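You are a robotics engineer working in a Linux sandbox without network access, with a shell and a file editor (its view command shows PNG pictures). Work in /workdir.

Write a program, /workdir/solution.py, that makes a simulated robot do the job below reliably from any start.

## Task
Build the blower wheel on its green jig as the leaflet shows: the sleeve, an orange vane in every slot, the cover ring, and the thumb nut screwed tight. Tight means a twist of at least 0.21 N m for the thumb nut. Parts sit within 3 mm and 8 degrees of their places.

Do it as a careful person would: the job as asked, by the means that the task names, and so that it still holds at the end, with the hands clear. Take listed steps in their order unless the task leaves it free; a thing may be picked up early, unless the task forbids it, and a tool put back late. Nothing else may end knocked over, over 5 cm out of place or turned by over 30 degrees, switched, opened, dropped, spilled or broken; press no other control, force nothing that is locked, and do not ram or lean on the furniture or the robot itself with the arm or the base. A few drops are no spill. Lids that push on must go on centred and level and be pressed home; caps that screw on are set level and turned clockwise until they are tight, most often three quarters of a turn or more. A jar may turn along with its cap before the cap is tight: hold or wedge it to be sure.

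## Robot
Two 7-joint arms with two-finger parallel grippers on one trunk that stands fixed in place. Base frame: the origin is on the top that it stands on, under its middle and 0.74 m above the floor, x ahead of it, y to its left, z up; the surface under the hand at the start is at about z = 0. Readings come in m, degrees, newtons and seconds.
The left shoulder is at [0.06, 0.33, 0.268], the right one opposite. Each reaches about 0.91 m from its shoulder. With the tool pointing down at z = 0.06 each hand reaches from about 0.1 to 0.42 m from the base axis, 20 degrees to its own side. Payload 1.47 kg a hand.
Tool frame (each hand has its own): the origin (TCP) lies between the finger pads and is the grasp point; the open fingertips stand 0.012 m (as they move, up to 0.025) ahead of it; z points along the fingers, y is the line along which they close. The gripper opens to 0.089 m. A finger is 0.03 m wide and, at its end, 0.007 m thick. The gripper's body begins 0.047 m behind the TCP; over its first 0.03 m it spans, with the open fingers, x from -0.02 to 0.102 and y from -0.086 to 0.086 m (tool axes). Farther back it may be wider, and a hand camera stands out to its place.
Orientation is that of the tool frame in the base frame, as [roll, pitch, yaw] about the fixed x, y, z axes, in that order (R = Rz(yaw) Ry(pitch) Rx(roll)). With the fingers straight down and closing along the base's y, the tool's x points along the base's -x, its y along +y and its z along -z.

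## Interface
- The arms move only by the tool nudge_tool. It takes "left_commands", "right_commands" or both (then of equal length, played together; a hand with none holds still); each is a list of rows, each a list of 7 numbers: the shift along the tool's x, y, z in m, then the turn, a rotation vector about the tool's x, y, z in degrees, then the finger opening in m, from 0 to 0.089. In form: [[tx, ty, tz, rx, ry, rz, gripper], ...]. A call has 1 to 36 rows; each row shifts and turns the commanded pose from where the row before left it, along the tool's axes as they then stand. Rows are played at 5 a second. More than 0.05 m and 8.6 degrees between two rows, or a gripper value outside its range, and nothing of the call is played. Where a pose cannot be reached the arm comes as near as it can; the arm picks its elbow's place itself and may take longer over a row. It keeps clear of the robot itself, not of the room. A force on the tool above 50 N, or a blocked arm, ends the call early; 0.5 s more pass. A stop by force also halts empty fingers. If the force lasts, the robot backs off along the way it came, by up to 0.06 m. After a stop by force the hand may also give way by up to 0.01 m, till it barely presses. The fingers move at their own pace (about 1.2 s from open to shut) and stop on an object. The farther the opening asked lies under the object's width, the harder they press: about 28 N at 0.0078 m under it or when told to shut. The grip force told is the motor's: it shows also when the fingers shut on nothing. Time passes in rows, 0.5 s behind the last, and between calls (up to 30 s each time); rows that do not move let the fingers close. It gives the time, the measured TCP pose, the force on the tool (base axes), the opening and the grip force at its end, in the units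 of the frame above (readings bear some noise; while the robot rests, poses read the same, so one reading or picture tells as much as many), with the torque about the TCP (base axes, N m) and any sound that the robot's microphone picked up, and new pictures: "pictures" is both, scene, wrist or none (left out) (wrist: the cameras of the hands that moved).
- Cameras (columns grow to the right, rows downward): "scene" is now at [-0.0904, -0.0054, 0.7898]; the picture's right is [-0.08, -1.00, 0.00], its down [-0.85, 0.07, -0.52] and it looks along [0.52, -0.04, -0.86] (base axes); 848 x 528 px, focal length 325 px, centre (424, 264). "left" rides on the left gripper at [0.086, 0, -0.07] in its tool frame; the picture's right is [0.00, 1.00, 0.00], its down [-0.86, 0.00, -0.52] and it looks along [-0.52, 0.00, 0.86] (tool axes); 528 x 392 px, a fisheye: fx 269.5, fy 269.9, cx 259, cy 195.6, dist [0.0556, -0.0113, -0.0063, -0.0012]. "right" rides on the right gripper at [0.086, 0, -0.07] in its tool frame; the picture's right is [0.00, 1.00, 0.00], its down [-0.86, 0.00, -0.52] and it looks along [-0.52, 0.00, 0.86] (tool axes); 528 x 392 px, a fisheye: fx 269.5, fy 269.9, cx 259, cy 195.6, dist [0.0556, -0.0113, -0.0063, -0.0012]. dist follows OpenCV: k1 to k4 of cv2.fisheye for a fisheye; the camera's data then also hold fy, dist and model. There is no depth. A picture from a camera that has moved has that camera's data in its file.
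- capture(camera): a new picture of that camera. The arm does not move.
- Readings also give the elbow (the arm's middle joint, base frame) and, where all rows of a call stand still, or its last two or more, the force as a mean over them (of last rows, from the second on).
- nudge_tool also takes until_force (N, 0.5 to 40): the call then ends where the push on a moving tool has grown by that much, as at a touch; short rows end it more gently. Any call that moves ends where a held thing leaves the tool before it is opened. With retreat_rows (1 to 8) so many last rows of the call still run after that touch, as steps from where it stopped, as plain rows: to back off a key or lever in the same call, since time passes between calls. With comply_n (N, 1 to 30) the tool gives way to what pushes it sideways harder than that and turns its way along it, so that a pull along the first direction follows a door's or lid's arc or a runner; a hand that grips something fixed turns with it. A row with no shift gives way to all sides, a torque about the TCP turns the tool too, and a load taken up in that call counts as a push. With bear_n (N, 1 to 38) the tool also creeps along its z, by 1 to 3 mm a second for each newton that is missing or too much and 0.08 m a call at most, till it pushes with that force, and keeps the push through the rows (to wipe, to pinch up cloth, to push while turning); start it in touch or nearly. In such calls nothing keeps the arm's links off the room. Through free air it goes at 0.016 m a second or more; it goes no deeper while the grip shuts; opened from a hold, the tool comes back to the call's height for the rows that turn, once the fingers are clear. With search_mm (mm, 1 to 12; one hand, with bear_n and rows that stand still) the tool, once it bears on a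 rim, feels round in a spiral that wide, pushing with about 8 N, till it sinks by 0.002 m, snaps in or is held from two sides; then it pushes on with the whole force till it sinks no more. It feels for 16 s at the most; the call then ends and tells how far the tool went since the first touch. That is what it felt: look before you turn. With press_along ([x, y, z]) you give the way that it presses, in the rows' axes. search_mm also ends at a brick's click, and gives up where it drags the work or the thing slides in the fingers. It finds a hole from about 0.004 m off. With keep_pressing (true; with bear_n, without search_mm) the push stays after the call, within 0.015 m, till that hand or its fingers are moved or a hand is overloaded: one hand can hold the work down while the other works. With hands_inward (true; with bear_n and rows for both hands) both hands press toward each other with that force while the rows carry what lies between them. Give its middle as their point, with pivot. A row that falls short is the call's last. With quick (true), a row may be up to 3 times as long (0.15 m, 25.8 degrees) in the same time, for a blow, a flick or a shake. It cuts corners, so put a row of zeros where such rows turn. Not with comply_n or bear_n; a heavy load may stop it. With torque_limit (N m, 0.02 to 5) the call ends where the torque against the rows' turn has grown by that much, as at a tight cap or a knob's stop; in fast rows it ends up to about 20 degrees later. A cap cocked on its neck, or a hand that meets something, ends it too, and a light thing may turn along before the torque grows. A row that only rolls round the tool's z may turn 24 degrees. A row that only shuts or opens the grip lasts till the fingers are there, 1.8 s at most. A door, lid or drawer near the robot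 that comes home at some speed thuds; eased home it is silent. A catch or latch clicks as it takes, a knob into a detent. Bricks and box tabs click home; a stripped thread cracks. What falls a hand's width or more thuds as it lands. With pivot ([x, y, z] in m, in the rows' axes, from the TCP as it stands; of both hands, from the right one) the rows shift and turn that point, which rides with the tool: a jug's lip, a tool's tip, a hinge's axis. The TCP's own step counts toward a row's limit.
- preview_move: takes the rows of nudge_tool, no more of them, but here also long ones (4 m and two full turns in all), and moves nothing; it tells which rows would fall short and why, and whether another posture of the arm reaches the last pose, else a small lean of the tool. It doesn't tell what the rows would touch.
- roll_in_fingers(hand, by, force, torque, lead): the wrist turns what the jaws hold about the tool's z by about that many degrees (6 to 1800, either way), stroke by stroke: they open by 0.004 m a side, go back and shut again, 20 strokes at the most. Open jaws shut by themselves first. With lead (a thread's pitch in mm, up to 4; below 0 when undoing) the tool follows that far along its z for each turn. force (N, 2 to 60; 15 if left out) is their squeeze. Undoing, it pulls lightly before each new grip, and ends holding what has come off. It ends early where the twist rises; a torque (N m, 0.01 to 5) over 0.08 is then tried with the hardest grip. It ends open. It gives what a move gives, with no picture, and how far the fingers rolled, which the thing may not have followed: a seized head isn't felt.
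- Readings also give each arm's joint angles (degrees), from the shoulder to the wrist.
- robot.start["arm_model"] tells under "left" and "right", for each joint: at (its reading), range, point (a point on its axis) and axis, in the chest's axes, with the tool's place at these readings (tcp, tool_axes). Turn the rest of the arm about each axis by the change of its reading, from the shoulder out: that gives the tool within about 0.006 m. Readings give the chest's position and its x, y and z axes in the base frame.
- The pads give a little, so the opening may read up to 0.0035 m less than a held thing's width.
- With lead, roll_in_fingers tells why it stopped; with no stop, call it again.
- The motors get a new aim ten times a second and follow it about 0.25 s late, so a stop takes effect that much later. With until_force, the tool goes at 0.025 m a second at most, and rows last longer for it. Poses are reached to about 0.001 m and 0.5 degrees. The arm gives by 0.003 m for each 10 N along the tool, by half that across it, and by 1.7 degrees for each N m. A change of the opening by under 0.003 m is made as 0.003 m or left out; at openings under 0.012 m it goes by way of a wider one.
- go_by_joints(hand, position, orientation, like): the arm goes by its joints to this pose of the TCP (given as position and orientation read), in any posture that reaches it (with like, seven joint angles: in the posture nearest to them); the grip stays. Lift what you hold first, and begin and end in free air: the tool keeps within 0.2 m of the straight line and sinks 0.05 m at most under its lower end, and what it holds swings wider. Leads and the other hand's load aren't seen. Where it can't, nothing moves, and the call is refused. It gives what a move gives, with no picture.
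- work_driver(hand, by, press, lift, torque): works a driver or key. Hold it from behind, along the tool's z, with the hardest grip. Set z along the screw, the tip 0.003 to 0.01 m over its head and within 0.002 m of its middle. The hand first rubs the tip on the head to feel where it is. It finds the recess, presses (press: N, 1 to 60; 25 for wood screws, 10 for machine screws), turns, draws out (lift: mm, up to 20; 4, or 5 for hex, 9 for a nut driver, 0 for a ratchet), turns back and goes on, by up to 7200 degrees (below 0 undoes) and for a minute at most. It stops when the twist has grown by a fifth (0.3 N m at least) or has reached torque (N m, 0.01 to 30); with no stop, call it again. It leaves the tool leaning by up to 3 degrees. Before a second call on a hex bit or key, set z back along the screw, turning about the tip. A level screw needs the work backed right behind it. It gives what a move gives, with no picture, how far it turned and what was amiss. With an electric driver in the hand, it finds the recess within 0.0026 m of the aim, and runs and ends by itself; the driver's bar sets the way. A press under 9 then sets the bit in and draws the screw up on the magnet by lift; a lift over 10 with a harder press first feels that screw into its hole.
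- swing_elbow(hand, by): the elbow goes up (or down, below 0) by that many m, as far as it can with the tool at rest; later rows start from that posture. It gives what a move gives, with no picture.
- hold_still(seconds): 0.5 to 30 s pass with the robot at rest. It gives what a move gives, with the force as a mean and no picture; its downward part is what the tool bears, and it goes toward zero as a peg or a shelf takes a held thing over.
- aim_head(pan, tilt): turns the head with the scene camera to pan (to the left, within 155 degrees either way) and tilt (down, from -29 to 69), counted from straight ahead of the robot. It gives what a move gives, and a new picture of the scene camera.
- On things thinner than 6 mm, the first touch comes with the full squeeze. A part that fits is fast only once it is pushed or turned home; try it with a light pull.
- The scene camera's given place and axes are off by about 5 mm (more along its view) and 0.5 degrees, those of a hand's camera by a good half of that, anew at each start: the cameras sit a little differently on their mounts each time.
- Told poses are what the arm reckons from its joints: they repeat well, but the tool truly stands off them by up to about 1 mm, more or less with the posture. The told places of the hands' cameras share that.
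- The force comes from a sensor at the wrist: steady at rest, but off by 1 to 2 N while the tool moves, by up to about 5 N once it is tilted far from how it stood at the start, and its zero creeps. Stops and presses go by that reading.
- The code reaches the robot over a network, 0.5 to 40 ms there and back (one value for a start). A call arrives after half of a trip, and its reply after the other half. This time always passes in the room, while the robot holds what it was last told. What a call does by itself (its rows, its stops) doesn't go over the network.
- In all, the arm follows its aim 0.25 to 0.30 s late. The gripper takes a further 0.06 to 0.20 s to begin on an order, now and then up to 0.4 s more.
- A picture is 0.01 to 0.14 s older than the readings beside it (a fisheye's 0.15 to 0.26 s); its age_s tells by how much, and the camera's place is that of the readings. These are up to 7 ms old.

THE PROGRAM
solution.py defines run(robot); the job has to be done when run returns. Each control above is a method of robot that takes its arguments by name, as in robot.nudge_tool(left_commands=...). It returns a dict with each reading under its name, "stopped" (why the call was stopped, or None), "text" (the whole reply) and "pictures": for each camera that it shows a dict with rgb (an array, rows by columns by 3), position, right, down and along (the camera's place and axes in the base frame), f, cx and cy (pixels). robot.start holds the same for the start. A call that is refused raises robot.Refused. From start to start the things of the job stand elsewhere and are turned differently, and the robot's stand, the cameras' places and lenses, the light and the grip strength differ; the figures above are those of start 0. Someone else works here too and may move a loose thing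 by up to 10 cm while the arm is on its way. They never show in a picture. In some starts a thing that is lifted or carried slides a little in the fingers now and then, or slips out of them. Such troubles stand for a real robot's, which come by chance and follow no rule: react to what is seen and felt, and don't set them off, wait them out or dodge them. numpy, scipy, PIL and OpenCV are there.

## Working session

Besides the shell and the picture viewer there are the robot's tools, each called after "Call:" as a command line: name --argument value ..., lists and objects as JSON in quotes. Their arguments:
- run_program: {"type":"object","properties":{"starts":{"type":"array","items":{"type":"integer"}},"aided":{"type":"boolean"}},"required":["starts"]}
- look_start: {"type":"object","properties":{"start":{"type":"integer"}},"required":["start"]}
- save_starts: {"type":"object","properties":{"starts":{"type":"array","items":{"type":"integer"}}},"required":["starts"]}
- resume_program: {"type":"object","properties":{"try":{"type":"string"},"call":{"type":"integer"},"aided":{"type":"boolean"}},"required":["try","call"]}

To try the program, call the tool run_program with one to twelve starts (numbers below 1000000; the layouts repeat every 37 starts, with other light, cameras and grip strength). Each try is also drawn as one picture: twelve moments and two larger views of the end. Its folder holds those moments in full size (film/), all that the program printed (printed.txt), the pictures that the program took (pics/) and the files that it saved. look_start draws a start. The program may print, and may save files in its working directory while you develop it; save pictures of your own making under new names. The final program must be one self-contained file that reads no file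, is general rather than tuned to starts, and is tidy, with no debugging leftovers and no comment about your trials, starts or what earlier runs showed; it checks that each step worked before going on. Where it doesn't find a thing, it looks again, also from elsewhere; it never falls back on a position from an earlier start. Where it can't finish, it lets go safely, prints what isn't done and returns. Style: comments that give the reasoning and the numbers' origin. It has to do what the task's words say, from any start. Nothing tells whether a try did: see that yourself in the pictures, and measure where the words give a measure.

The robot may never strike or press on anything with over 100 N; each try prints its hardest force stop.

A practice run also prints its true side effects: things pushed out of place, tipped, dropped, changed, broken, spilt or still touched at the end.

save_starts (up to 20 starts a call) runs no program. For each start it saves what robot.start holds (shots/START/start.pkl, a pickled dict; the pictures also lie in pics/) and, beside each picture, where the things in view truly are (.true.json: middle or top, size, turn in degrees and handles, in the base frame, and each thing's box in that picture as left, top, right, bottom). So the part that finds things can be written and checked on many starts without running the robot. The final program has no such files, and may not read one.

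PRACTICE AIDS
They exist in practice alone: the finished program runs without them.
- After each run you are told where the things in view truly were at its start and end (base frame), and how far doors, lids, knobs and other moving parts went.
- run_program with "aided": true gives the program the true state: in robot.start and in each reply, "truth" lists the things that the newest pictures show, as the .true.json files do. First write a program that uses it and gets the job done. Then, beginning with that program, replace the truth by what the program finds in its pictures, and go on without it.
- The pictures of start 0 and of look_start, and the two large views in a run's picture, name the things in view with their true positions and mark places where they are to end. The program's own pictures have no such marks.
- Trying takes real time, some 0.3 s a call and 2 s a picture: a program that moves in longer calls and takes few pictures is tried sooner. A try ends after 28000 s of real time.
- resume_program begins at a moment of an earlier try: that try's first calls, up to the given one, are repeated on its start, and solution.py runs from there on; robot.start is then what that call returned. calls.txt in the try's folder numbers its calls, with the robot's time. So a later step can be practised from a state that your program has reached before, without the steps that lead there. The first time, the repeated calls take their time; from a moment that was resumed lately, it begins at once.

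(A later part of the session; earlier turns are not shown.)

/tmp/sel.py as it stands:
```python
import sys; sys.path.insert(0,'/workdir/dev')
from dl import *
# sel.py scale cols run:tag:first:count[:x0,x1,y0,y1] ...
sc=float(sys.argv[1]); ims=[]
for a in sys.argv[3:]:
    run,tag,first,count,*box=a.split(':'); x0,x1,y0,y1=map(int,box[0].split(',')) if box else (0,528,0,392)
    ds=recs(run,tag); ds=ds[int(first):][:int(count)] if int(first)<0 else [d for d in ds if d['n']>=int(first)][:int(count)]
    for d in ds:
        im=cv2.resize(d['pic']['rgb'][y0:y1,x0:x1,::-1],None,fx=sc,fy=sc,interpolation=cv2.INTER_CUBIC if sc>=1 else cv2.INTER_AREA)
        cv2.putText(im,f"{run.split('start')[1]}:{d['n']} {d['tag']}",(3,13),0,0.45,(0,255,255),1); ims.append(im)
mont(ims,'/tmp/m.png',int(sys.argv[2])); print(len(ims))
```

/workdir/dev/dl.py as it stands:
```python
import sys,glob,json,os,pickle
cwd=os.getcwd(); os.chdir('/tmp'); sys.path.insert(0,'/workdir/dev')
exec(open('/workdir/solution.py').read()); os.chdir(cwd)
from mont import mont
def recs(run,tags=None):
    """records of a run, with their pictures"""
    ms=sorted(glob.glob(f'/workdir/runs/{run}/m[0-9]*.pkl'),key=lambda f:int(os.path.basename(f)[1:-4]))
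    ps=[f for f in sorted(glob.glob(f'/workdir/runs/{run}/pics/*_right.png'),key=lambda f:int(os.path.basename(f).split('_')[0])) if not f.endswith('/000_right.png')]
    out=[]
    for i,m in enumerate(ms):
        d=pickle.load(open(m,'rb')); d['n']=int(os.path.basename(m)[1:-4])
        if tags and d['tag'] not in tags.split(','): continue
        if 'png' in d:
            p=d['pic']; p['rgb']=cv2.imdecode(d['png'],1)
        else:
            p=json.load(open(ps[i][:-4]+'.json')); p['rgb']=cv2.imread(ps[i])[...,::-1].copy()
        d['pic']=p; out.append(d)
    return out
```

Call:
run_program --starts '[48,56,58,60,61,63,65,66,67,68]' --aided true

```text
start 48: the program ran to its end; ended at 1212 s after 548 calls; force stops 0; side effects: none; picture: runs/051_start48/film.png
truly, at the start (base frame, m): orange vane middle [0.234, -0.313, 0.027], turned 0.0 degrees; orange vane middle [0.234, -0.351, 0.027], turned 0.0 degrees; orange vane middle [0.234, -0.389, 0.027], turned 0.0 degrees; orange vane middle [0.234, -0.427, 0.027], turned 0.0 degrees; orange vane middle [0.29, -0.313, 0.027], turned 0.0 degrees; orange vane middle [0.29, -0.351, 0.027], turned 0.0 degrees; orange vane middle [0.29, -0.389, 0.027], turned 0.0 degrees; orange vane middle [0.29, -0.427, 0.027], turned 0.0 degrees; orange vane middle [0.346, -0.313, 0.027], turned 0.0 degrees; orange vane middle [0.346, -0.351, 0.027], turned 0.0 degrees; orange vane middle [0.346, -0.389, 0.027], turned 0.0 degrees; orange vane middle [0.346, -0.427, 0.027], turned 0.0 degrees; spacer sleeve middle [0.422, -0.23, 0.021], turned 78.0 degrees; cover ring middle [0.312, 0.036, 0.009], turned 83.0 degrees; thumb nut middle [0.421, -0.13, 0.007], turned -155.0 degrees; leaflet middle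 [0.569, -0.175, 0.133], turned -90.0 degrees
truly, at the end (base frame, m): orange vane middle [0.274, -0.117, 0.046], turned 126.0 degrees; orange vane middle [0.245, -0.125, 0.046], turned -24.0 degrees; orange vane middle [0.276, -0.233, 0.046], turned -54.0 degrees; orange vane middle [0.305, -0.225, 0.046], turned -24.0 degrees; orange vane middle [0.326, -0.203, 0.046], turned -174.0 degrees; orange vane middle [0.333, -0.174, 0.046], turned 36.0 degrees; orange vane middle [0.325, -0.145, 0.046], turned 66.0 degrees; orange vane middle [0.304, -0.124, 0.046], turned 96.0 degrees; orange vane middle [0.224, -0.147, 0.046], turned 6.0 degrees; orange vane middle [0.217, -0.176, 0.046], turned 36.0 degrees; orange vane middle [0.225, -0.205, 0.046], turned 66.0 degrees; orange vane middle [0.247, -0.226, 0.046], turned 96.0 degrees; spacer sleeve middle [0.275, -0.175, 0.046], turned 14.0 degrees; cover ring middle [0.275, -0.175, 0.075], turned 31.0 degrees; thumb nut middle [0.275, -0.175, 0.091], turned 169.0 degrees; wheel disc middle [0.275, -0.175, 0.053], turned -89.0 degrees
Trouble: dev.
Trouble: dev.
Trouble: it slipped out of the fingers.
Trouble: dev.
Trouble: dev.
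Trouble: dev.
The wheel is built and the thumb nut is tight.

start 56: the program ran to its end; ended at 1359 s after 593 calls; force stops 0; side effects: none; picture: runs/051_start56/film.png
truly, at the start (base frame, m): orange vane middle [0.184, -0.213, 0.027], turned 0.0 degrees; orange vane middle [0.184, -0.251, 0.027], turned 0.0 degrees; orange vane middle [0.184, -0.289, 0.027], turned 0.0 degrees; orange vane middle [0.184, -0.327, 0.027], turned 0.0 degrees; orange vane middle [0.24, -0.213, 0.027], turned 0.0 degrees; orange vane middle [0.24, -0.251, 0.027], turned 0.0 degrees; orange vane middle [0.24, -0.289, 0.027], turned 0.0 degrees; orange vane middle [0.24, -0.327, 0.027], turned 0.0 degrees; orange vane middle [0.296, -0.213, 0.027], turned 0.0 degrees; orange vane middle [0.296, -0.251, 0.027], turned 0.0 degrees; orange vane middle [0.296, -0.289, 0.027], turned 0.0 degrees; orange vane middle [0.296, -0.327, 0.027], turned 0.0 degrees; spacer sleeve middle [0.356, -0.21, 0.021], turned -72.0 degrees; cover ring middle [0.291, 0.135, 0.009], turned -12.0 degrees; thumb nut middle [0.356, -0.142, 0.007], turned -93.0 degrees; leaflet middle [0.515, -0.073, 0.133], turned -93.0 degrees
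truly, at the end (base frame, m): orange vane middle [0.175, -0.045, 0.046], turned 4.0 degrees; orange vane middle [0.167, -0.075, 0.046], turned 34.0 degrees; orange vane middle [0.196, -0.125, 0.046], turned 95.0 degrees; orange vane middle [0.175, -0.103, 0.046], turned 64.0 degrees; orange vane middle [0.283, -0.076, 0.046], turned 35.0 degrees; orange vane middle [0.275, -0.104, 0.046], turned 4.0 degrees; orange vane middle [0.254, -0.125, 0.046], turned -26.0 degrees; orange vane middle [0.225, -0.133, 0.046], turned 124.0 degrees; orange vane middle [0.197, -0.024, 0.046], turned 154.0 degrees; orange vane middle [0.226, -0.017, 0.046], turned 124.0 degrees; orange vane middle [0.255, -0.025, 0.046], turned 94.0 degrees; orange vane middle [0.274, -0.046, 0.046], turned 65.0 degrees; spacer sleeve middle [0.225, -0.075, 0.046], turned 169.0 degrees; cover ring middle [0.225, -0.074, 0.075], turned 28.0 degrees; thumb nut middle [0.225, -0.075, 0.091], turned 12.0 degrees; wheel disc middle [0.225, -0.075, 0.053], turned -90.0 degrees
Trouble: dev.
Trouble: dev.
Trouble: it slipped out of the fingers.
Trouble: it slipped out of the fingers.
Trouble: dev.
Trouble: dev.
Trouble: dev.
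The wheel is built and the thumb nut is tight.

start 58: the program ran to its end; ended at 1452 s after 727 calls; force stops 0; side effects: none; picture: runs/051_start58/film.png
truly, at the start (base frame, m): orange vane middle [0.234, -0.313, 0.027], turned 0.0 degrees; orange vane middle [0.234, -0.351, 0.027], turned 0.0 degrees; orange vane middle [0.234, -0.389, 0.027], turned 0.0 degrees; orange vane middle [0.234, -0.427, 0.027], turned 0.0 degrees; orange vane middle [0.29, -0.313, 0.027], turned 0.0 degrees; orange vane middle [0.29, -0.351, 0.027], turned 0.0 degrees; orange vane middle [0.29, -0.389, 0.027], turned 0.0 degrees; orange vane middle [0.29, -0.427, 0.027], turned 0.0 degrees; orange vane middle [0.346, -0.313, 0.027], turned 0.0 degrees; orange vane middle [0.346, -0.351, 0.027], turned 0.0 degrees; orange vane middle [0.346, -0.389, 0.027], turned 0.0 degrees; orange vane middle [0.346, -0.427, 0.027], turned 0.0 degrees; spacer sleeve middle [0.111, -0.144, 0.021], turned 175.0 degrees; cover ring middle [0.293, 0.029, 0.009], turned -82.0 degrees; thumb nut middle [0.42, -0.417, 0.007], turned 89.0 degrees; leaflet middle [0.526, -0.1, 0.133], turned -98.0 degrees
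truly, at the end (base frame, m): orange vane middle [0.275, -0.117, 0.046], turned 125.0 degrees; orange vane middle [0.246, -0.125, 0.046], turned -25.0 degrees; orange vane middle [0.275, -0.232, 0.046], turned -55.0 degrees; orange vane middle [0.304, -0.225, 0.046], turned -25.0 degrees; orange vane middle [0.325, -0.203, 0.046], turned -175.0 degrees; orange vane middle [0.332, -0.175, 0.046], turned -145.0 degrees; orange vane middle [0.325, -0.145, 0.046], turned 65.0 degrees; orange vane middle [0.304, -0.124, 0.046], turned 95.0 degrees; orange vane middle [0.225, -0.146, 0.046], turned 4.0 degrees; orange vane middle [0.217, -0.174, 0.046], turned 35.0 degrees; orange vane middle [0.225, -0.204, 0.046], turned 66.0 degrees; orange vane middle [0.246, -0.225, 0.046], turned 95.0 degrees; spacer sleeve middle [0.275, -0.174, 0.046], turned 149.0 degrees; cover ring middle [0.275, -0.175, 0.076], turned -91.0 degrees; thumb nut middle [0.364, -0.326, 0.021], turned -1.0 degrees; wheel disc middle [0.275, -0.175, 0.053], turned -90.0 degrees
Trouble: dev.
Trouble: dev.
Trouble: dev.
Trouble: dev.
Trouble: dev.
Trouble: the thumb nut cannot be found or reached.
Trouble: the thumb nut cannot be found or reached.
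Trouble: the thumb nut cannot be found or reached.
Trouble: the thumb nut cannot be found or reached.
Trouble: the thumb nut cannot be found or reached.
Trouble: the thumb nut cannot be found or reached.
Trouble: the thumb nut cannot be found or reached.
Given up because the thumb nut cannot be found or reached. Not done: screwing the thumb nut tight.

start 60: the program ran to its end; ended at 1199 s after 508 calls; force stops 0; side effects: none; picture: runs/051_start60/film.png
truly, at the start (base frame, m): orange vane middle [0.234, -0.313, 0.027], turned 0.0 degrees; orange vane middle [0.234, -0.351, 0.027], turned 0.0 degrees; orange vane middle [0.234, -0.389, 0.027], turned 0.0 degrees; orange vane middle [0.234, -0.427, 0.027], turned 0.0 degrees; orange vane middle [0.29, -0.313, 0.027], turned 0.0 degrees; orange vane middle [0.29, -0.351, 0.027], turned 0.0 degrees; orange vane middle [0.29, -0.389, 0.027], turned 0.0 degrees; orange vane middle [0.29, -0.427, 0.027], turned 0.0 degrees; orange vane middle [0.346, -0.313, 0.027], turned 0.0 degrees; orange vane middle [0.346, -0.351, 0.027], turned 0.0 degrees; orange vane middle [0.346, -0.389, 0.027], turned 0.0 degrees; orange vane middle [0.346, -0.427, 0.027], turned 0.0 degrees; spacer sleeve middle [0.385, -0.087, 0.021], turned 27.0 degrees; cover ring middle [0.311, 0.054, 0.009], turned -81.0 degrees; thumb nut middle [0.391, -0.13, 0.007], turned -179.0 degrees; leaflet middle [0.541, -0.068, 0.133], turned -85.0 degrees
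truly, at the end (base frame, m): orange vane middle [0.275, -0.117, 0.046], turned 125.0 degrees; orange vane middle [0.246, -0.125, 0.046], turned 155.0 degrees; orange vane middle [0.276, -0.233, 0.046], turned -55.0 degrees; orange vane middle [0.304, -0.225, 0.046], turned -25.0 degrees; orange vane middle [0.325, -0.204, 0.046], turned 5.0 degrees; orange vane middle [0.333, -0.175, 0.046], turned 35.0 degrees; orange vane middle [0.325, -0.146, 0.046], turned 65.0 degrees; orange vane middle [0.304, -0.125, 0.046], turned 95.0 degrees; orange vane middle [0.225, -0.146, 0.046], turned 5.0 degrees; orange vane middle [0.217, -0.175, 0.046], turned 35.0 degrees; orange vane middle [0.225, -0.204, 0.046], turned 65.0 degrees; orange vane middle [0.246, -0.225, 0.046], turned 95.0 degrees; spacer sleeve middle [0.275, -0.175, 0.046], turned -32.0 degrees; cover ring middle [0.275, -0.175, 0.075], turned -92.0 degrees; thumb nut middle [0.275, -0.175, 0.091], turned -17.0 degrees; wheel disc middle [0.275, -0.175, 0.053], turned -90.0 degrees
Trouble: dev.
Trouble: dev.
Trouble: dev.
Trouble: dev.
Trouble: dev.
Trouble: the left fingers shut on nothing.
The wheel is built and the thumb nut is tight.

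start 61: the program ran to its end; ended at 1037 s after 452 calls; force stops 0; side effects: none; picture: runs/051_start61/film.png
truly, at the start (base frame, m): orange vane middle [0.234, -0.363, 0.027], turned 0.0 degrees; orange vane middle [0.234, -0.401, 0.027], turned 0.0 degrees; orange vane middle [0.234, -0.439, 0.027], turned 0.0 degrees; orange vane middle [0.234, -0.477, 0.027], turned 0.0 degrees; orange vane middle [0.29, -0.363, 0.027], turned 0.0 degrees; orange vane middle [0.29, -0.401, 0.027], turned 0.0 degrees; orange vane middle [0.29, -0.439, 0.027], turned 0.0 degrees; orange vane middle [0.29, -0.477, 0.027], turned 0.0 degrees; orange vane middle [0.346, -0.363, 0.027], turned 0.0 degrees; orange vane middle [0.346, -0.401, 0.027], turned 0.0 degrees; orange vane middle [0.346, -0.439, 0.027], turned 0.0 degrees; orange vane middle [0.346, -0.477, 0.027], turned 0.0 degrees; spacer sleeve middle [0.388, -0.367, 0.021], turned -52.0 degrees; cover ring middle [0.347, -0.009, 0.009], turned -141.0 degrees; thumb nut middle [0.445, -0.387, 0.007], turned 106.0 degrees; leaflet middle [0.577, -0.141, 0.133], turned -92.0 degrees
truly, at the end (base frame, m): orange vane middle [0.276, -0.167, 0.046], turned 123.0 degrees; orange vane middle [0.273, -0.283, 0.046], turned -56.0 degrees; orange vane middle [0.303, -0.276, 0.046], turned -26.0 degrees; orange vane middle [0.326, -0.197, 0.046], turned 64.0 degrees; orange vane middle [0.324, -0.255, 0.046], turned -176.0 degrees; orange vane middle [0.333, -0.226, 0.046], turned -147.0 degrees; orange vane middle [0.305, -0.175, 0.046], turned 94.0 degrees; orange vane middle [0.226, -0.195, 0.046], turned 3.0 degrees; orange vane middle [0.247, -0.174, 0.046], turned -26.0 degrees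; orange vane middle [0.217, -0.224, 0.046], turned 33.0 degrees; orange vane middle [0.224, -0.252, 0.046], turned 64.0 degrees; orange vane middle [0.245, -0.274, 0.046], turned 94.0 degrees; spacer sleeve middle [0.275, -0.225, 0.046], turned -43.0 degrees; cover ring middle [0.275, -0.225, 0.075], turned 145.0 degrees; thumb nut middle [0.275, -0.225, 0.091], turned 45.0 degrees; wheel disc middle [0.275, -0.225, 0.053], turned -91.0 degrees
Trouble: dev.
Trouble: dev.
Trouble: dev.
Trouble: dev.
Trouble: dev.
The wheel is built and the thumb nut is tight.

start 63: the program ran to its end; ended at 1290 s after 572 calls; force stops 0; side effects: none; picture: runs/051_start63/film.png
truly, at the start (base frame, m): orange vane middle [0.234, -0.263, 0.027], turned 0.0 degrees; orange vane middle [0.234, -0.301, 0.027], turned 0.0 degrees; orange vane middle [0.234, -0.339, 0.027], turned 0.0 degrees; orange vane middle [0.234, -0.377, 0.027], turned 0.0 degrees; orange vane middle [0.29, -0.263, 0.027], turned 0.0 degrees; orange vane middle [0.29, -0.301, 0.027], turned 0.0 degrees; orange vane middle [0.29, -0.339, 0.027], turned 0.0 degrees; orange vane middle [0.29, -0.377, 0.027], turned 0.0 degrees; orange vane middle [0.346, -0.263, 0.027], turned 0.0 degrees; orange vane middle [0.346, -0.301, 0.027], turned 0.0 degrees; orange vane middle [0.346, -0.339, 0.027], turned 0.0 degrees; orange vane middle [0.346, -0.377, 0.027], turned 0.0 degrees; spacer sleeve middle [0.417, -0.31, 0.021], turned -24.0 degrees; cover ring middle [0.268, 0.072, 0.009], turned 74.0 degrees; thumb nut middle [0.409, 0.092, 0.007], turned -60.0 degrees; leaflet middle [0.569, -0.125, 0.133], turned -90.0 degrees
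truly, at the end (base frame, m): orange vane middle [0.302, -0.176, 0.046], turned 153.0 degrees; orange vane middle [0.248, -0.074, 0.046], turned -27.0 degrees; orange vane middle [0.277, -0.067, 0.046], turned 123.0 degrees; orange vane middle [0.273, -0.183, 0.046], turned -57.0 degrees; orange vane middle [0.306, -0.076, 0.046], turned 93.0 degrees; orange vane middle [0.333, -0.127, 0.046], turned 33.0 degrees; orange vane middle [0.324, -0.156, 0.046], turned 3.0 degrees; orange vane middle [0.326, -0.098, 0.046], turned 63.0 degrees; orange vane middle [0.244, -0.174, 0.046], turned 92.0 degrees; orange vane middle [0.217, -0.123, 0.046], turned 33.0 degrees; orange vane middle [0.226, -0.094, 0.046], turned 3.0 degrees; orange vane middle [0.224, -0.152, 0.046], turned 63.0 degrees; spacer sleeve middle [0.276, -0.125, 0.046], turned -102.0 degrees; cover ring middle [0.275, -0.125, 0.075], turned 27.0 degrees; thumb nut middle [0.275, -0.125, 0.091], turned -89.0 degrees; wheel disc middle [0.275, -0.125, 0.053], turned -92.0 degrees
Trouble: dev.
Trouble: dev.
Trouble: dev.
Trouble: dev.
Trouble: dev.
The wheel is built and the thumb nut is tight.

start 65: the program ran to its end; ended at 1777 s after 784 calls; force stops 0; side effects: none; picture: runs/051_start65/film.png
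truly, at the start (base frame, m): orange vane middle [0.184, -0.313, 0.027], turned 0.0 degrees; orange vane middle [0.184, -0.351, 0.027], turned 0.0 degrees; orange vane middle [0.184, -0.389, 0.027], turned 0.0 degrees; orange vane middle [0.184, -0.427, 0.027], turned 0.0 degrees; orange vane middle [0.24, -0.313, 0.027], turned 0.0 degrees; orange vane middle [0.24, -0.351, 0.027], turned 0.0 degrees; orange vane middle [0.24, -0.389, 0.027], turned 0.0 degrees; orange vane middle [0.24, -0.427, 0.027], turned 0.0 degrees; orange vane middle [0.296, -0.313, 0.027], turned 0.0 degrees; orange vane middle [0.296, -0.351, 0.027], turned 0.0 degrees; orange vane middle [0.296, -0.389, 0.027], turned 0.0 degrees; orange vane middle [0.296, -0.427, 0.027], turned 0.0 degrees; spacer sleeve middle [0.121, -0.011, 0.021], turned -94.0 degrees; cover ring middle [0.296, 0.039, 0.009], turned 155.0 degrees; thumb nut middle [0.296, -0.483, 0.007], turned -56.0 degrees; leaflet middle [0.522, -0.197, 0.133], turned -92.0 degrees
truly, at the end (base frame, m): orange vane middle [0.196, -0.225, 0.046], turned 95.0 degrees; orange vane middle [0.167, -0.175, 0.046], turned 35.0 degrees; orange vane middle [0.175, -0.146, 0.046], turned 4.0 degrees; orange vane middle [0.175, -0.203, 0.046], turned 65.0 degrees; orange vane middle [0.225, -0.233, 0.046], turned -55.0 degrees; orange vane middle [0.254, -0.226, 0.046], turned -25.0 degrees; orange vane middle [0.275, -0.205, 0.046], turned 5.0 degrees; orange vane middle [0.283, -0.175, 0.046], turned 35.0 degrees; orange vane middle [0.276, -0.147, 0.046], turned 65.0 degrees; orange vane middle [0.254, -0.125, 0.046], turned 95.0 degrees; orange vane middle [0.225, -0.117, 0.046], turned 124.0 degrees; orange vane middle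 [0.196, -0.125, 0.046], turned -25.0 degrees; spacer sleeve middle [0.225, -0.175, 0.046], turned -85.0 degrees; cover ring middle [0.225, -0.175, 0.075], turned 151.0 degrees; thumb nut middle [0.225, -0.175, 0.091], turned 79.0 degrees; wheel disc middle [0.225, -0.175, 0.053], turned -90.0 degrees
Trouble: dev.
Trouble: it slipped out of the fingers.
Trouble: it slipped out of the fingers.
Trouble: dev.
Trouble: dev.
Trouble: it slipped out of the fingers.
Trouble: dev.
Trouble: dev.
The wheel is built and the thumb nut is tight.

start 66: the program ran to its end; ended at 833 s after 481 calls; force stops 0; side effects: none; picture: runs/051_start66/film.png
truly, at the start (base frame, m): orange vane middle [0.234, -0.263, 0.027], turned 0.0 degrees; orange vane middle [0.234, -0.301, 0.027], turned 0.0 degrees; orange vane middle [0.234, -0.339, 0.027], turned 0.0 degrees; orange vane middle [0.234, -0.377, 0.027], turned 0.0 degrees; orange vane middle [0.29, -0.263, 0.027], turned 0.0 degrees; orange vane middle [0.29, -0.301, 0.027], turned 0.0 degrees; orange vane middle [0.29, -0.339, 0.027], turned 0.0 degrees; orange vane middle [0.29, -0.377, 0.027], turned 0.0 degrees; orange vane middle [0.346, -0.263, 0.027], turned 0.0 degrees; orange vane middle [0.346, -0.301, 0.027], turned 0.0 degrees; orange vane middle [0.346, -0.339, 0.027], turned 0.0 degrees; orange vane middle [0.346, -0.377, 0.027], turned 0.0 degrees; spacer sleeve middle [0.129, 0.103, 0.021], turned -41.0 degrees; cover ring middle [0.303, 0.129, 0.009], turned 176.0 degrees; thumb nut middle [0.466, -0.385, 0.007], turned 120.0 degrees; hanger spine middle [0.385, -0.55, 0.015], turned 0.0 degrees
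truly, at the end (base frame, m): orange vane middle [0.234, -0.263, 0.027], turned 0.0 degrees; orange vane middle [0.234, -0.301, 0.027], turned 0.0 degrees; orange vane middle [0.234, -0.339, 0.027], turned 0.0 degrees; orange vane middle [0.234, -0.377, 0.027], turned 0.0 degrees; orange vane middle [0.29, -0.263, 0.027], turned 0.0 degrees; orange vane middle [0.29, -0.301, 0.027], turned 0.0 degrees; orange vane middle [0.29, -0.339, 0.027], turned 0.0 degrees; orange vane middle [0.29, -0.377, 0.027], turned 0.0 degrees; orange vane middle [0.346, -0.263, 0.027], turned 0.0 degrees; orange vane middle [0.346, -0.301, 0.027], turned 0.0 degrees; orange vane middle [0.346, -0.339, 0.027], turned 0.0 degrees; orange vane middle [0.346, -0.377, 0.027], turned 0.0 degrees; spacer sleeve middle [0.27, -0.087, 0.046], turned -53.0 degrees; cover ring middle [0.303, 0.129, 0.009], turned 176.0 degrees; thumb nut middle [0.466, -0.385, 0.007], turned 120.0 degrees; small seal middle [0.195, 0.192, 0.008], turned -90.0 degrees
Trouble: dev.
Trouble: the sleeve cannot be found or reached.
Trouble: the sleeve cannot be found or reached.
Trouble: the sleeve cannot be found or reached.
Trouble: the sleeve cannot be found or reached.
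Trouble: the sleeve cannot be found or reached.
Trouble: the sleeve cannot be found or reached.
Trouble: the sleeve cannot be found or reached.
Given up because the sleeve cannot be found or reached. Not done: setting the sleeve, keeping the nut in reach, setting the vanes, setting the cover ring, screwing the thumb nut tight.

start 67: the program ran to its end; ended at 1108 s after 573 calls; force stops 0; side effects: bw nut on the floor; picture: runs/051_start67/film.png
truly, at the start (base frame, m): orange vane middle [0.234, -0.313, 0.027], turned 0.0 degrees; orange vane middle [0.234, -0.351, 0.027], turned 0.0 degrees; orange vane middle [0.234, -0.389, 0.027], turned 0.0 degrees; orange vane middle [0.234, -0.427, 0.027], turned 0.0 degrees; orange vane middle [0.29, -0.313, 0.027], turned 0.0 degrees; orange vane middle [0.29, -0.351, 0.027], turned 0.0 degrees; orange vane middle [0.29, -0.389, 0.027], turned 0.0 degrees; orange vane middle [0.29, -0.427, 0.027], turned 0.0 degrees; orange vane middle [0.346, -0.313, 0.027], turned 0.0 degrees; orange vane middle [0.346, -0.351, 0.027], turned 0.0 degrees; orange vane middle [0.346, -0.389, 0.027], turned 0.0 degrees; orange vane middle [0.346, -0.427, 0.027], turned 0.0 degrees; spacer sleeve middle [0.411, -0.019, 0.021], turned 20.0 degrees; cover ring middle [0.304, 0.066, 0.009], turned -92.0 degrees; thumb nut middle [0.123, -0.183, 0.007], turned 29.0 degrees; leaflet middle [0.574, -0.189, 0.133], turned -88.0 degrees
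truly, at the end (base frame, m): orange vane middle [0.275, -0.118, 0.046], turned 125.0 degrees; orange vane middle [0.246, -0.126, 0.046], turned -25.0 degrees; orange vane middle [0.275, -0.233, 0.046], turned -55.0 degrees; orange vane middle [0.305, -0.225, 0.046], turned -25.0 degrees; orange vane middle [0.326, -0.204, 0.046], turned -175.0 degrees; orange vane middle [0.333, -0.175, 0.046], turned 35.0 degrees; orange vane middle [0.326, -0.146, 0.046], turned 65.0 degrees; orange vane middle [0.305, -0.132, 0.043], turned -85.0 degrees; orange vane middle [0.225, -0.147, 0.046], turned 5.0 degrees; orange vane middle [0.218, -0.175, 0.046], turned 35.0 degrees; orange vane middle [0.225, -0.204, 0.046], turned 65.0 degrees; orange vane middle [0.246, -0.226, 0.046], turned 95.0 degrees; spacer sleeve middle [0.275, -0.175, 0.046], turned 59.0 degrees; cover ring middle [0.275, -0.176, 0.076], turned -88.0 degrees; thumb nut middle [-3.183, 1.436, -0.725], turned 132.0 degrees; hanger spine middle [0.385, -0.6, 0.015], turned 0.0 degrees
Trouble: dev.
Trouble: dev.
Trouble: dev.
Trouble: dev.
Trouble: dev.
Trouble: the thumb nut cannot be found or reached.
Trouble: the thumb nut cannot be found or reached.
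Trouble: the thumb nut cannot be found or reached.
Trouble: the thumb nut cannot be found or reached.
Trouble: the thumb nut cannot be found or reached.
Trouble: the thumb nut cannot be found or reached.
Trouble: the thumb nut cannot be found or reached.
Given up because the thumb nut cannot be found or reached. Not done: screwing the thumb nut tight.

start 68: the program ran to its end; ended at 2266 s after 971 calls; force stops 0; side effects: none; picture: runs/051_start68/film.png
truly, at the start (base frame, m): orange vane middle [0.234, -0.363, 0.027], turned 0.0 degrees; orange vane middle [0.234, -0.401, 0.027], turned 0.0 degrees; orange vane middle [0.234, -0.439, 0.027], turned 0.0 degrees; orange vane middle [0.234, -0.477, 0.027], turned 0.0 degrees; orange vane middle [0.29, -0.363, 0.027], turned 0.0 degrees; orange vane middle [0.29, -0.401, 0.027], turned 0.0 degrees; orange vane middle [0.29, -0.439, 0.027], turned 0.0 degrees; orange vane middle [0.29, -0.477, 0.027], turned 0.0 degrees; orange vane middle [0.346, -0.363, 0.027], turned 0.0 degrees; orange vane middle [0.346, -0.401, 0.027], turned 0.0 degrees; orange vane middle [0.346, -0.439, 0.027], turned 0.0 degrees; orange vane middle [0.346, -0.477, 0.027], turned 0.0 degrees; spacer sleeve middle [0.387, -0.402, 0.021], turned 109.0 degrees; cover ring middle [0.336, -0.002, 0.009], turned 168.0 degrees; thumb nut middle [0.409, -0.327, 0.007], turned 110.0 degrees; leaflet middle [0.57, -0.187, 0.133], turned -88.0 degrees
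truly, at the end (base frame, m): orange vane middle [0.275, -0.167, 0.046], turned 126.0 degrees; orange vane middle [0.276, -0.283, 0.046], turned -54.0 degrees; orange vane middle [0.305, -0.275, 0.046], turned -24.0 degrees; orange vane middle [0.325, -0.195, 0.046], turned 66.0 degrees; orange vane middle [0.326, -0.254, 0.046], turned 6.0 degrees; orange vane middle [0.333, -0.224, 0.046], turned 35.0 degrees; orange vane middle [0.304, -0.174, 0.046], turned 96.0 degrees; orange vane middle [0.225, -0.196, 0.046], turned 5.0 degrees; orange vane middle [0.246, -0.175, 0.046], turned -24.0 degrees; orange vane middle [0.217, -0.225, 0.046], turned -145.0 degrees; orange vane middle [0.225, -0.255, 0.046], turned 65.0 degrees; orange vane middle [0.247, -0.275, 0.046], turned 95.0 degrees; spacer sleeve middle [0.276, -0.225, 0.046], turned -131.0 degrees; cover ring middle [0.275, -0.225, 0.075], turned 150.0 degrees; thumb nut middle [0.275, -0.225, 0.091], turned -67.0 degrees; wheel disc middle [0.275, -0.225, 0.053], turned -89.0 degrees
Trouble: dev.
Trouble: dev.
Trouble: dev.
Trouble: a move was cut short (the arm fell short).
Trouble: a vane does not go into its slot.
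Trouble: dev.
Trouble: dev.
The wheel is built and the thumb nut is tight.
```

```bash
cd /workdir; echo == 67; grep -E "^(NOTE|TRUE|TROUBLE|CRASH)|count|VANE [12] |sunk|searched" runs/051_start67/log.txt | grep -v -E "upright|spots|cannot" | sed -E 's/ +/ /g' | cut -c1-170 | sed -n 10,62p; for s in 58 66; do echo "== $s"; grep -E "^(NOTE|TRUE|TROUBLE|CRASH)" runs/051_start$s/log.txt | tac | sed '/dev drop/q' | tac | head -14 | cut -c1-170; done
```

```text
== 67
 sunk [-0.0001 -0.0071] [ 0.49 -0.27 0.3 ]
NOTE dev drop 4 [ 325.2 -203.4 164.9] 0.0
TROUBLE dev
 count [0.0, 1.0, 1.0, 0.0, 1.0, 1.0, 0.99, 1.0, 1.0, 1.0, 0.68, 1.0]
 count [0.0, 0.0, 0.0, 0.0, 0.0, 0.0, 0.0, 0.0, 0.0, 1.0, 0.94, 0.0]
NOTE racked 9 filled 2
TRUE [([303.0, -286.0, 5.0], -15.0, 81)]
NOTE fit [ 302.77 -285.2 5.57] len [ 0.26 0.95 -0.18] n [-0.02 0.19 0.98] 0.98 1.0 [204, 184, 150]
NOTE pinch ax 0 lean -15 roll 4 op 38.0 short 0.09 beyond 2.37
TRUE [([371.0, -60.0, 1.0], 42.0, 90)]
NOTE fit [371.3 -59.67 1.77] len [-0.67 0.74 0.01] n [-0.02 -0.04 1. ] 1.0 0.96 [186, 148, 184]
NOTE pinch ready ax 0 lean -15 roll 0 op 38.0 short 0.48 beyond 2.37
NOTE vise 0.002 [ 0. -1. -0.7]
 sunk [ 0.0003 -0.0065] [0.38 0.12 0.14]
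 searched [-0.02 -0.46 0.1 ]
 sunk [ 0.0001 -0.0064] [ 0.06 -0.4 0.1 ]
 VANE 1 lean 0
 searched [-0.62 -0.32 0.3 ]
 sunk [ 0.0001 -0.0069] [-0.45 -0.17 0.3 ]
NOTE dev drop 15 [ 303.1 -123.9 164.7] 0.0
TROUBLE dev
 count [0.0, 0.0, 1.0, 0.0, 0.0, 1.0, 0.99, 0.0, 1.0, 1.0, 0.0, 1.0]
 count [0.94, 0.99, 0.0, 0.0, 0.0, 0.0, 0.0, 0.0, 0.0, 1.0, 0.9, 0.89]
NOTE racked 6 filled 5
TRUE [([326.0, -203.0, 46.0], -174.0, 180), ([184.0, 68.0, 1.0], -27.0, 90)]
NOTE fit [183.36 68.73 2. ] len [0.46 0.89 0. ] n [-0.04 0.02 1. ] 1.0 0.96 [198, 158, 170]
NOTE pinch ready ax 0 lean -15 roll 0 op 38.0 short 0.15 beyond 2.37
NOTE vise 0.002 [ 0.1 -0.8 -0.3]
 VANE 2 lean 0
 sunk [-0.0005 -0.0056] [-0.16 0.27 -0.41]
 sunk [-0. -0.0067] [-0.85 0.33 0.23]
 sunk [-0.0001 -0.0073] [-0.17 -0.36 0.03]
 sunk [-0. -0.0058] [-0.03 -0.39 0. ]
 searched [-0.35 0.05 -0.2 ]
 sunk [ 0.0002 -0.0066] [-0.3 -0.03 -0.2 ]
 sunk [-0.0002 -0.0061] [ 0.72 0.31 -0.2 ]
 searched [ 0.5 -0.18 -0.1 ]
 sunk [ 0.0003 -0.0067] [ 0.5 -0.18 -0. ]
 count [0.93, 0.99, 0.98, 1.0, 0.91, 0.99, 0.94, 0.99, 0.94, 1.0, 0.89, 0.97]
NOTE dev drop 10 [ 283.9 -153.3 164.6] 0.0
TROUBLE dev
NOTE ring [319.76 -98.72 55.51] 33.4 [-32. 10.] 0.25 [0.85, 1.0, 0.57]
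TRUE [([318.0, -103.0, 48.0], -95.0, 34)]
 count [0.0, 0.0, 0.0, 0.0, 0.0, 0.0, 0.0, 0.0, 0.0, 0.0, 0.0, 0.0]
 count [0.96, 0.97, 0.58, 0.91, 0.78, 0.98, 0.94, 0.9, 0.91, 1.0, 0.88, 0.92]
NOTE racked 0 filled 12
 count [0.94, 0.96, 0.59, 0.89, 0.79, 0.98, 0.94, 0.9, 0.92, 1.0, 0.88, 0.95]
NOTE spokes 0.1 [([276.0, -174.0, 76.0], -90.0, 0)]
NOTE dev drop 10 [ 232.8 -147.1 165.3] 0.0
TROUBLE dev
== 58
NOTE dev drop 6 [ 333.  -262.6  164.9] 0.0
TROUBLE dev
NOTE spots [[364.0, -329.0], [360.0, -334.0]]
NOTE upright [(0.43, 0.05), (0.47, 0.03), (0.0, 0.0)]
TRUE [([364.0, -326.0, 21.0], -1.0, 90)]
NOTE upright [(0.38, 0.02), (0.58, 0.07), (0.37, 0.18)]
TRUE [([364.0, -326.0, 21.0], -1.0, 90)]
TROUBLE the thumb nut cannot be found or reached
NOTE spots [[360.0, -317.0], [364.0, -326.0], [361.0, -338.0]]
NOTE upright [(0.42, 0.0), (0.38, 0.07), (0.33, 0.2)]
TRUE [([364.0, -326.0, 21.0], -1.0, 90)]
NOTE upright [(0.3, 0.05), (0.42, 0.07), (0.35, 0.1)]
TRUE [([364.0, -326.0, 21.0], -1.0, 90)]
NOTE upright [(0.45, 0.15), (0.6, 0.05), (0.0, 0.0)]
== 66
NOTE dev drop 9 [ 275.5 -124.9  163.8] 0.0
TROUBLE dev
NOTE spots [[253.0, -65.0], [439.0, -80.0], [430.0, -29.0], [427.0, -8.0], [314.0, 107.0]]
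NOTE upright [(0.32, 0.2), (0.45, 0.1), (0.2, 0.15)]
TRUE [([270.0, -89.0, 46.0], -54.0, 0)]
NOTE sleeve [ 330.14 -151.06   32.26] 50 [0.02 0.08 0.07 0.18]
NOTE upright [(0.0, 0.0), (0.0, 0.0), (0.0, 0.0)]
TRUE [([270.0, -89.0, 46.0], -54.0, 0)]
NOTE sleeve [433.41 -17.33  25.34] 121 [0.15 0.33 0.03 0.44]
NOTE upright [(0.0, 0.0), (0.0, 0.0), (0.0, 0.0)]
TRUE [([270.0, -89.0, 46.0], -54.0, 0)]
NOTE sleeve [431.48 -13.94  26.82] 111 [0.13 0.38 0.   0.23]
NOTE upright [(0.0, 0.0), (0.0, 0.0), (0.0, 0.0)]
TRUE [([270.0, -89.0, 46.0], -54.0, 0)]
```

```bash
cd /workdir && grep -E "^(NOTE|TRUE|TROUBLE|CRASH)" runs/051_start68/log.txt | grep -v -E "upright|spots" | sed -E 's/ +/ /g; s/NOTE //' | cut -c1-130 | sed -n 9,75p; grep -B3 "fell short" runs/051_start68/log.txt | cut -c1-170; echo; grep -B6 "shut on nothing" runs/051_start60/log.txt | cut -c1-150
```

```text
pinch ax 2 lean 0 roll 0 op 54.0 short -0.48 beyond 4.62
TRUE [([390.0, -130.0, 8.0], 76.0, 90)]
sleeve [ 390.44 -129.81 7.55] 167 [0.43 0.42 0.47 0.5 ]
pinch ready ax 0 lean 0 roll 0 op 30.0 short -0.05 beyond 1.5
vise 0.0163 [0. 0. 0.4]
regrip 0.0166 [ 1.3 -0.2 0. ]
dev drop 5 [ 304.2 -275.4 79. ] 0.0019
TROUBLE dev
racked 10 filled 1
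TRUE []
fit [ 391.08 -128.98 22.44] len [ 0.01 -0.01 -1. ] n [-0.53 0.85 -0.02] 1.0 0.96 [119, 60, 122]
pinch ax 1 lean -15 roll 0 op 14.0 short -0.73 beyond 0.0
TRUE [([402.0, -133.0, 1.0], -126.0, 90)]
fit [ 402.33 -133.84 1.44] len [ 0.81 -0.59 -0.01] n [-0.01 -0.03 1. ] 1.0 0.96 [202, 188, 148]
pinch ready ax 0 lean -15 roll 0 op 38.0 short 0.2 beyond 2.37
vise 0.0019 [ 0.2 -0.2 -0.1]
dev drop 2 [ 324.8 -196.2 81.9] 0.0019
TROUBLE dev
racked 7 filled 4
TRUE [([305.0, -275.0, 46.0], -25.0, 180)]
fit [ 389.87 -128.78 22.33] len [ 0.01 -0. -1. ] n [ 0.52 -0.85 0.01] 1.0 0.97 [124, 17, 126]
pinch ax 1 lean -15 roll 0 op 14.0 short 0.49 beyond 0.0
TRUE [([305.0, -275.0, 46.0], -25.0, 180), ([402.0, -133.0, 1.0], -128.0, 90)]
fit [ 402.35 -134.06 1.52] len [ 0.79 -0.62 -0.01] n [-0.01 -0.03 1. ] 1.0 0.96 [204, 186, 152]
pinch ready ax 0 lean -15 roll 0 op 38.0 short 0.31 beyond 2.37
vise 0.0019 [-0.3 -0.2 0.4]
TROUBLE a move was cut short (the arm fell short)
racked 2 filled 9
TRUE [([304.0, -276.0, 46.0], -26.0, 180), ([325.0, -197.0, 46.0], 65.0, 180)]
fit [ 389.96 -129.45 22.34] len [ 0. -0.01 -1. ] n [-0.51 0.86 -0.01] 0.98 0.97 [124, 0, 124]
pinch ax 1 lean -15 roll 0 op 14.0 short 0.67 beyond 0.0
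TRUE [([304.0, -276.0, 46.0], -26.0, 180), ([325.0, -197.0, 46.0], 65.0, 180), ([402.0, -131.0, 1.0], -125.0, 90)]
fit [ 402.05 -131.99 1.3 ] len [ 0.82 -0.57 -0.01] n [-0. -0.03 1. ] 1.0 0.96 [202, 192, 146]
pinch ready ax 0 lean -15 roll 0 op 38.0 short 0.44 beyond 2.37
vise 0.0019 [-0.5 -0.3 0.9]
TROUBLE a vane does not go into its slot
racked 2 filled 9
TRUE [([304.0, -276.0, 46.0], -27.0, 180), ([326.0, -197.0, 46.0], 64.0, 180), ([391.0, -129.0, 21.0], 31.0, 180)]
fit [ 391.18 -129.73 22.37] len [ 0.01 -0.01 -1. ] n [ 0.53 -0.85 0.02] 1.0 0.97 [117, 63, 124]
pinch ax 1 lean -15 roll 0 op 14.0 short 1.22 beyond 0.0
TRUE [([304.0, -276.0, 46.0], -27.0, 180), ([326.0, -197.0, 46.0], 64.0, 180), ([405.0, -137.0, 1.0], -129.0, 90)]
fit [ 405.2 -138.06 1.17] len [ 0.78 -0.63 -0.01] n [-0.02 -0.04 1. ] 1.0 0.97 [206, 182, 152]
pinch ready ax 0 lean -15 roll 0 op 38.0 short 0.07 beyond 2.37
vise 0.0019 [ 0.1 -0.9 0.5]
dev drop 7 [ 316.1 -147.5 165.3] 0.0
TROUBLE dev
ring [334.42 -88.79 29.54] 9.6 [-8. 5.] 0.28 [1.0, 1.0, 1.0]
TRUE [([334.0, -90.0, 21.0], 159.0, 10)]
racked 0 filled 12
spokes 1.5 [([275.0, -225.0, 76.0], 150.0, 0)]
dev drop 7 [ 276.1 -225.3 165.3] 0.0
TROUBLE dev
top 96.3
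TRUE [([298.0, -257.0, 35.0], -38.0, 29)]
nut [ 296.37 -255.46 39.72]
no pinch
no drag
TRUE [([298.0, -257.0, 35.0], -38.0, 28)]
nut [ 298.4 -256.58 36.21]
pinch ax 0 lean 0 roll 0 op 34.0 short -0.61 beyond 0.4
TRUE [([393.0, -134.0, 7.0], -41.0, 0)]
racked 0 filled 12
spokes -0.7 [([275.0, -226.0, 76.0], 149.0, 0)]
top 105.0
rolled None 1031.0 0.32
top 101.1
rolled None 1091.0 0.32
  449 look vseat
   sunk [-0.0001 -0.0007] [ 0.39  0.22 -6.4 ]
  450 t=969 p=[ 217.8 -224.6   94.4] y=34 l=0 e=[ 0.  -0.4 10. ] F=[ 0.1 -0.7 -0.7] T=[0.08 0.04 0.  ] op=0.0019 q7=-16.4 
TROUBLE a move was cut short (the arm fell short)

  440 t=914 p=[ 430.5 -100.7   44.3] y=180 l=0 e=[ 0.   0.6 -0.4] F=[-0.4 -0.1 -1.1] T=[ 0.   -0.05  0.02] op=0.0297 q7=-100.0 
  441 t=918 p=[304.3 -59.5 234.6] y=180 l=0 e=[-0.7  0.5 -0.4] F=[-0.1 -0.1 -1.2] T=[ 0.   -0.02  0.01] op=0.0297 q7=-89.4 
  442 t=922 p=[338.5   5.  213.8] y=0 l=0 e=[ 0.2 -0.4 -0.5] F=[-0.1  0.2 -0.4] T=[-0.08 -0.01  0.05] op=0.028 q7=-66.3 
  443 t=926 p=[338.2 -43.8 214.1] y=0 l=0 e=[-0.1  0.8 -0.2] F=[-0.1  0.  -0.3] T=[-0.05  0.    0.06] op=0.028 q7=-66.7 
  444 t=927 p=[340.5 -43.8 215.4] y=0 l=0 e=[2.2 0.5 1.2] F=[ 3.2 -0.1  1.4] T=[-0.06  0.03  0.11] op=0.0 q7=-66.7 
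NOTE vise 0.0 [ 3.2 -0.1  1.4]
TROUBLE the left fingers shut on nothing
```

```bash
cd /workdir && awk '/^  (43[3-9]|44[0-9]|450) /{p=1} /TROUBLE a move/{p=0} p' runs/051_start68/log.txt | sed -E 's/ +/ /g; s/T=\[[^]]*\] //; s/stopped in row ([0-9]+) \(right hand\): the force on the tool changed.*/STOP\1/' | cut -c1-150 | head -34; echo ...; grep -B38 "does not go into" runs/051_start68/log.txt | sed -E 's/ +/ /g; s/T=\[[^]]*\] //; s/stopped in row ([0-9]+) \(right hand\): the force on the tool changed.*/STOP\1/' | grep -E "corner|left|searched|sunk|VANE" | cut -c1-150; python3 /tmp/sel.py 2 4 051_start68:vover,vseat:435:8:180,340,60,260
```

```text
 433 t=933 p=[ 346.4 -402.3 58.4] y=-0 l=0 e=[ 0.5 -0.1 -0.1] F=[ 0.1 -0.5 0.3] op=0.0241 q7=-10.5 
 434 t=934 p=[ 346.5 -401.9 58.4] y=-0 l=0 e=[ 0.4 0.4 -0.1] F=[0.3 1.4 0.1] op=0.0019 q7=-10.7 
 435 t=936 p=[ 346. -401.9 70.3] y=-0 l=0 e=[ 0.1 0.3 -0.2] F=[-0.1 0.1 0. ] op=0.0019 q7=-10.1 
 436 t=940 p=[ 216.5 -225.1 104.6] y=35 l=0 e=[-0.6 0.2 -0.9] F=[ 0.3 -0.2 0. ] op=0.0019 q7=-8.2 
 437 look vover
 corner [0.0002 0. ] [-0.65 0. 52.4 ] slot [ 1.02 -0.35 0.1 ] turn -0.57 [ 0.21 -0.13 0. ] 0.43 1
 438 t=941 p=[ 218. -224.8 86.6] y=34 l=0 e=[ 0.3 -0.3 -0.8] F=[ 0. -0.5 0.3] op=0.0019 q7=-12.7 
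 VANE 6 lean 0
 439 t=945 p=[ 218. -224.6 83.7] y=34 l=0 e=[ 0.3 -0.1 11.3] F=[-0.2 -0.2 0.3] op=0.0019 q7=-16.0 
 left 6.3
 440 t=957 p=[ 217.8 -224.7 82.5] y=34 l=0 e=[-0.2 -0.1 -1.2] F=[-0.1 -0.2 0. ] op=0.0019 q7=-17.0 
 searched [-0.06 0.23 -5.1 ]
 441 t=958 p=[ 217.8 -224.7 82.5] y=34 l=0 e=[0. 0. 0.] F=[ 0.1 -0.2 0.1] op=0.0019 q7=-17.0 
 442 look vseat
 sunk [-0.0002 -0.0013] [-0.06 0.23 -5.1 ]
 443 t=959 p=[ 217.6 -224.7 94.5] y=34 l=0 e=[-0.2 0. -0. ] F=[ 0.1 -0.2 -0.1] op=0.0019 q7=-17.0 
 444 t=962 p=[ 217. -225.2 106.2] y=35 l=0 e=[-0.1 0.1 0.7] F=[ 0.2 -0.4 -0.2] op=0.0019 q7=-17.0 
 445 look vover
 corner [ 0.0004 -0.0001] [-0.65 0. 52.4 ] slot [ 1.19 -0.53 0.1 ] turn -0.68 [ 0.35 -0.17 0. ] 0.47 1
 446 t=963 p=[ 217.5 -224.6 87.3] y=34 l=0 e=[-0.2 -0.4 -0.1] F=[ 0.2 -0.4 0.2] op=0.0019 q7=-16.5 
 VANE 6 lean 0
 447 t=966 p=[ 218.2 -224.2 83.9] y=34 l=0 e=[ 0.4 0. 11.5] F=[-1. -1.1 3.6] op=0.0019 q7=-16.5 
 left -5.0
 448 t=967 p=[ 218.2 -224.2 83.8] y=34 l=0 e=[ 0.4 0. 11.4] F=[-1.3 -1.2 3.3] op=0.0019 q7=-16.5 
 449 look vseat
 sunk [-0.0001 -0.0007] [ 0.39 0.22 -6.4 ]
 450 t=969 p=[ 217.8 -224.6 94.4] y=34 l=0 e=[ 0. -0.4 10. ] F=[ 0.1 -0.7 -0.7] op=0.0019 q7=-16.4 
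...
 corner [ 0.0004 -0.0006] [-0.14 0. 53. ] slot [ 0.55 -0.65 -0.5 ] turn -0.69 [ 0.18 -0.16 0. ] 0.45 1
 VANE 6 lean 0
 left 6.7
 searched [ 0.8 0.67 -6. ]
 sunk [ 0. -0.0012] [ 0.94 0.64 -6.1 ]
 corner [-0.0002 -0. ] [-0.14 0. 53. ] slot [ 0.89 -0.62 -0.5 ] turn -0.93 [0.18 0.22 0. ] 0.44 1
 VANE 6 lean 0
 left 5.7
 searched [ 0.13 -0.31 -4.7 ]
 sunk [-0.0003 -0.0013] [ 0.13 -0.31 -4.7 ]
 corner [-0. -0.0002] [-0.14 0. 53. ] slot [ 0.72 -0.6 -0.5 ] turn -0.93 [ 0.13 -0.02 0. ] 0.46 1
 VANE 6 lean 0
 left 6.9
 searched [ 0.53 -0.29 -6.9 ]
 sunk [0.0002 0. ] [ 0.53 -0.29 -6.9 ]
8
```

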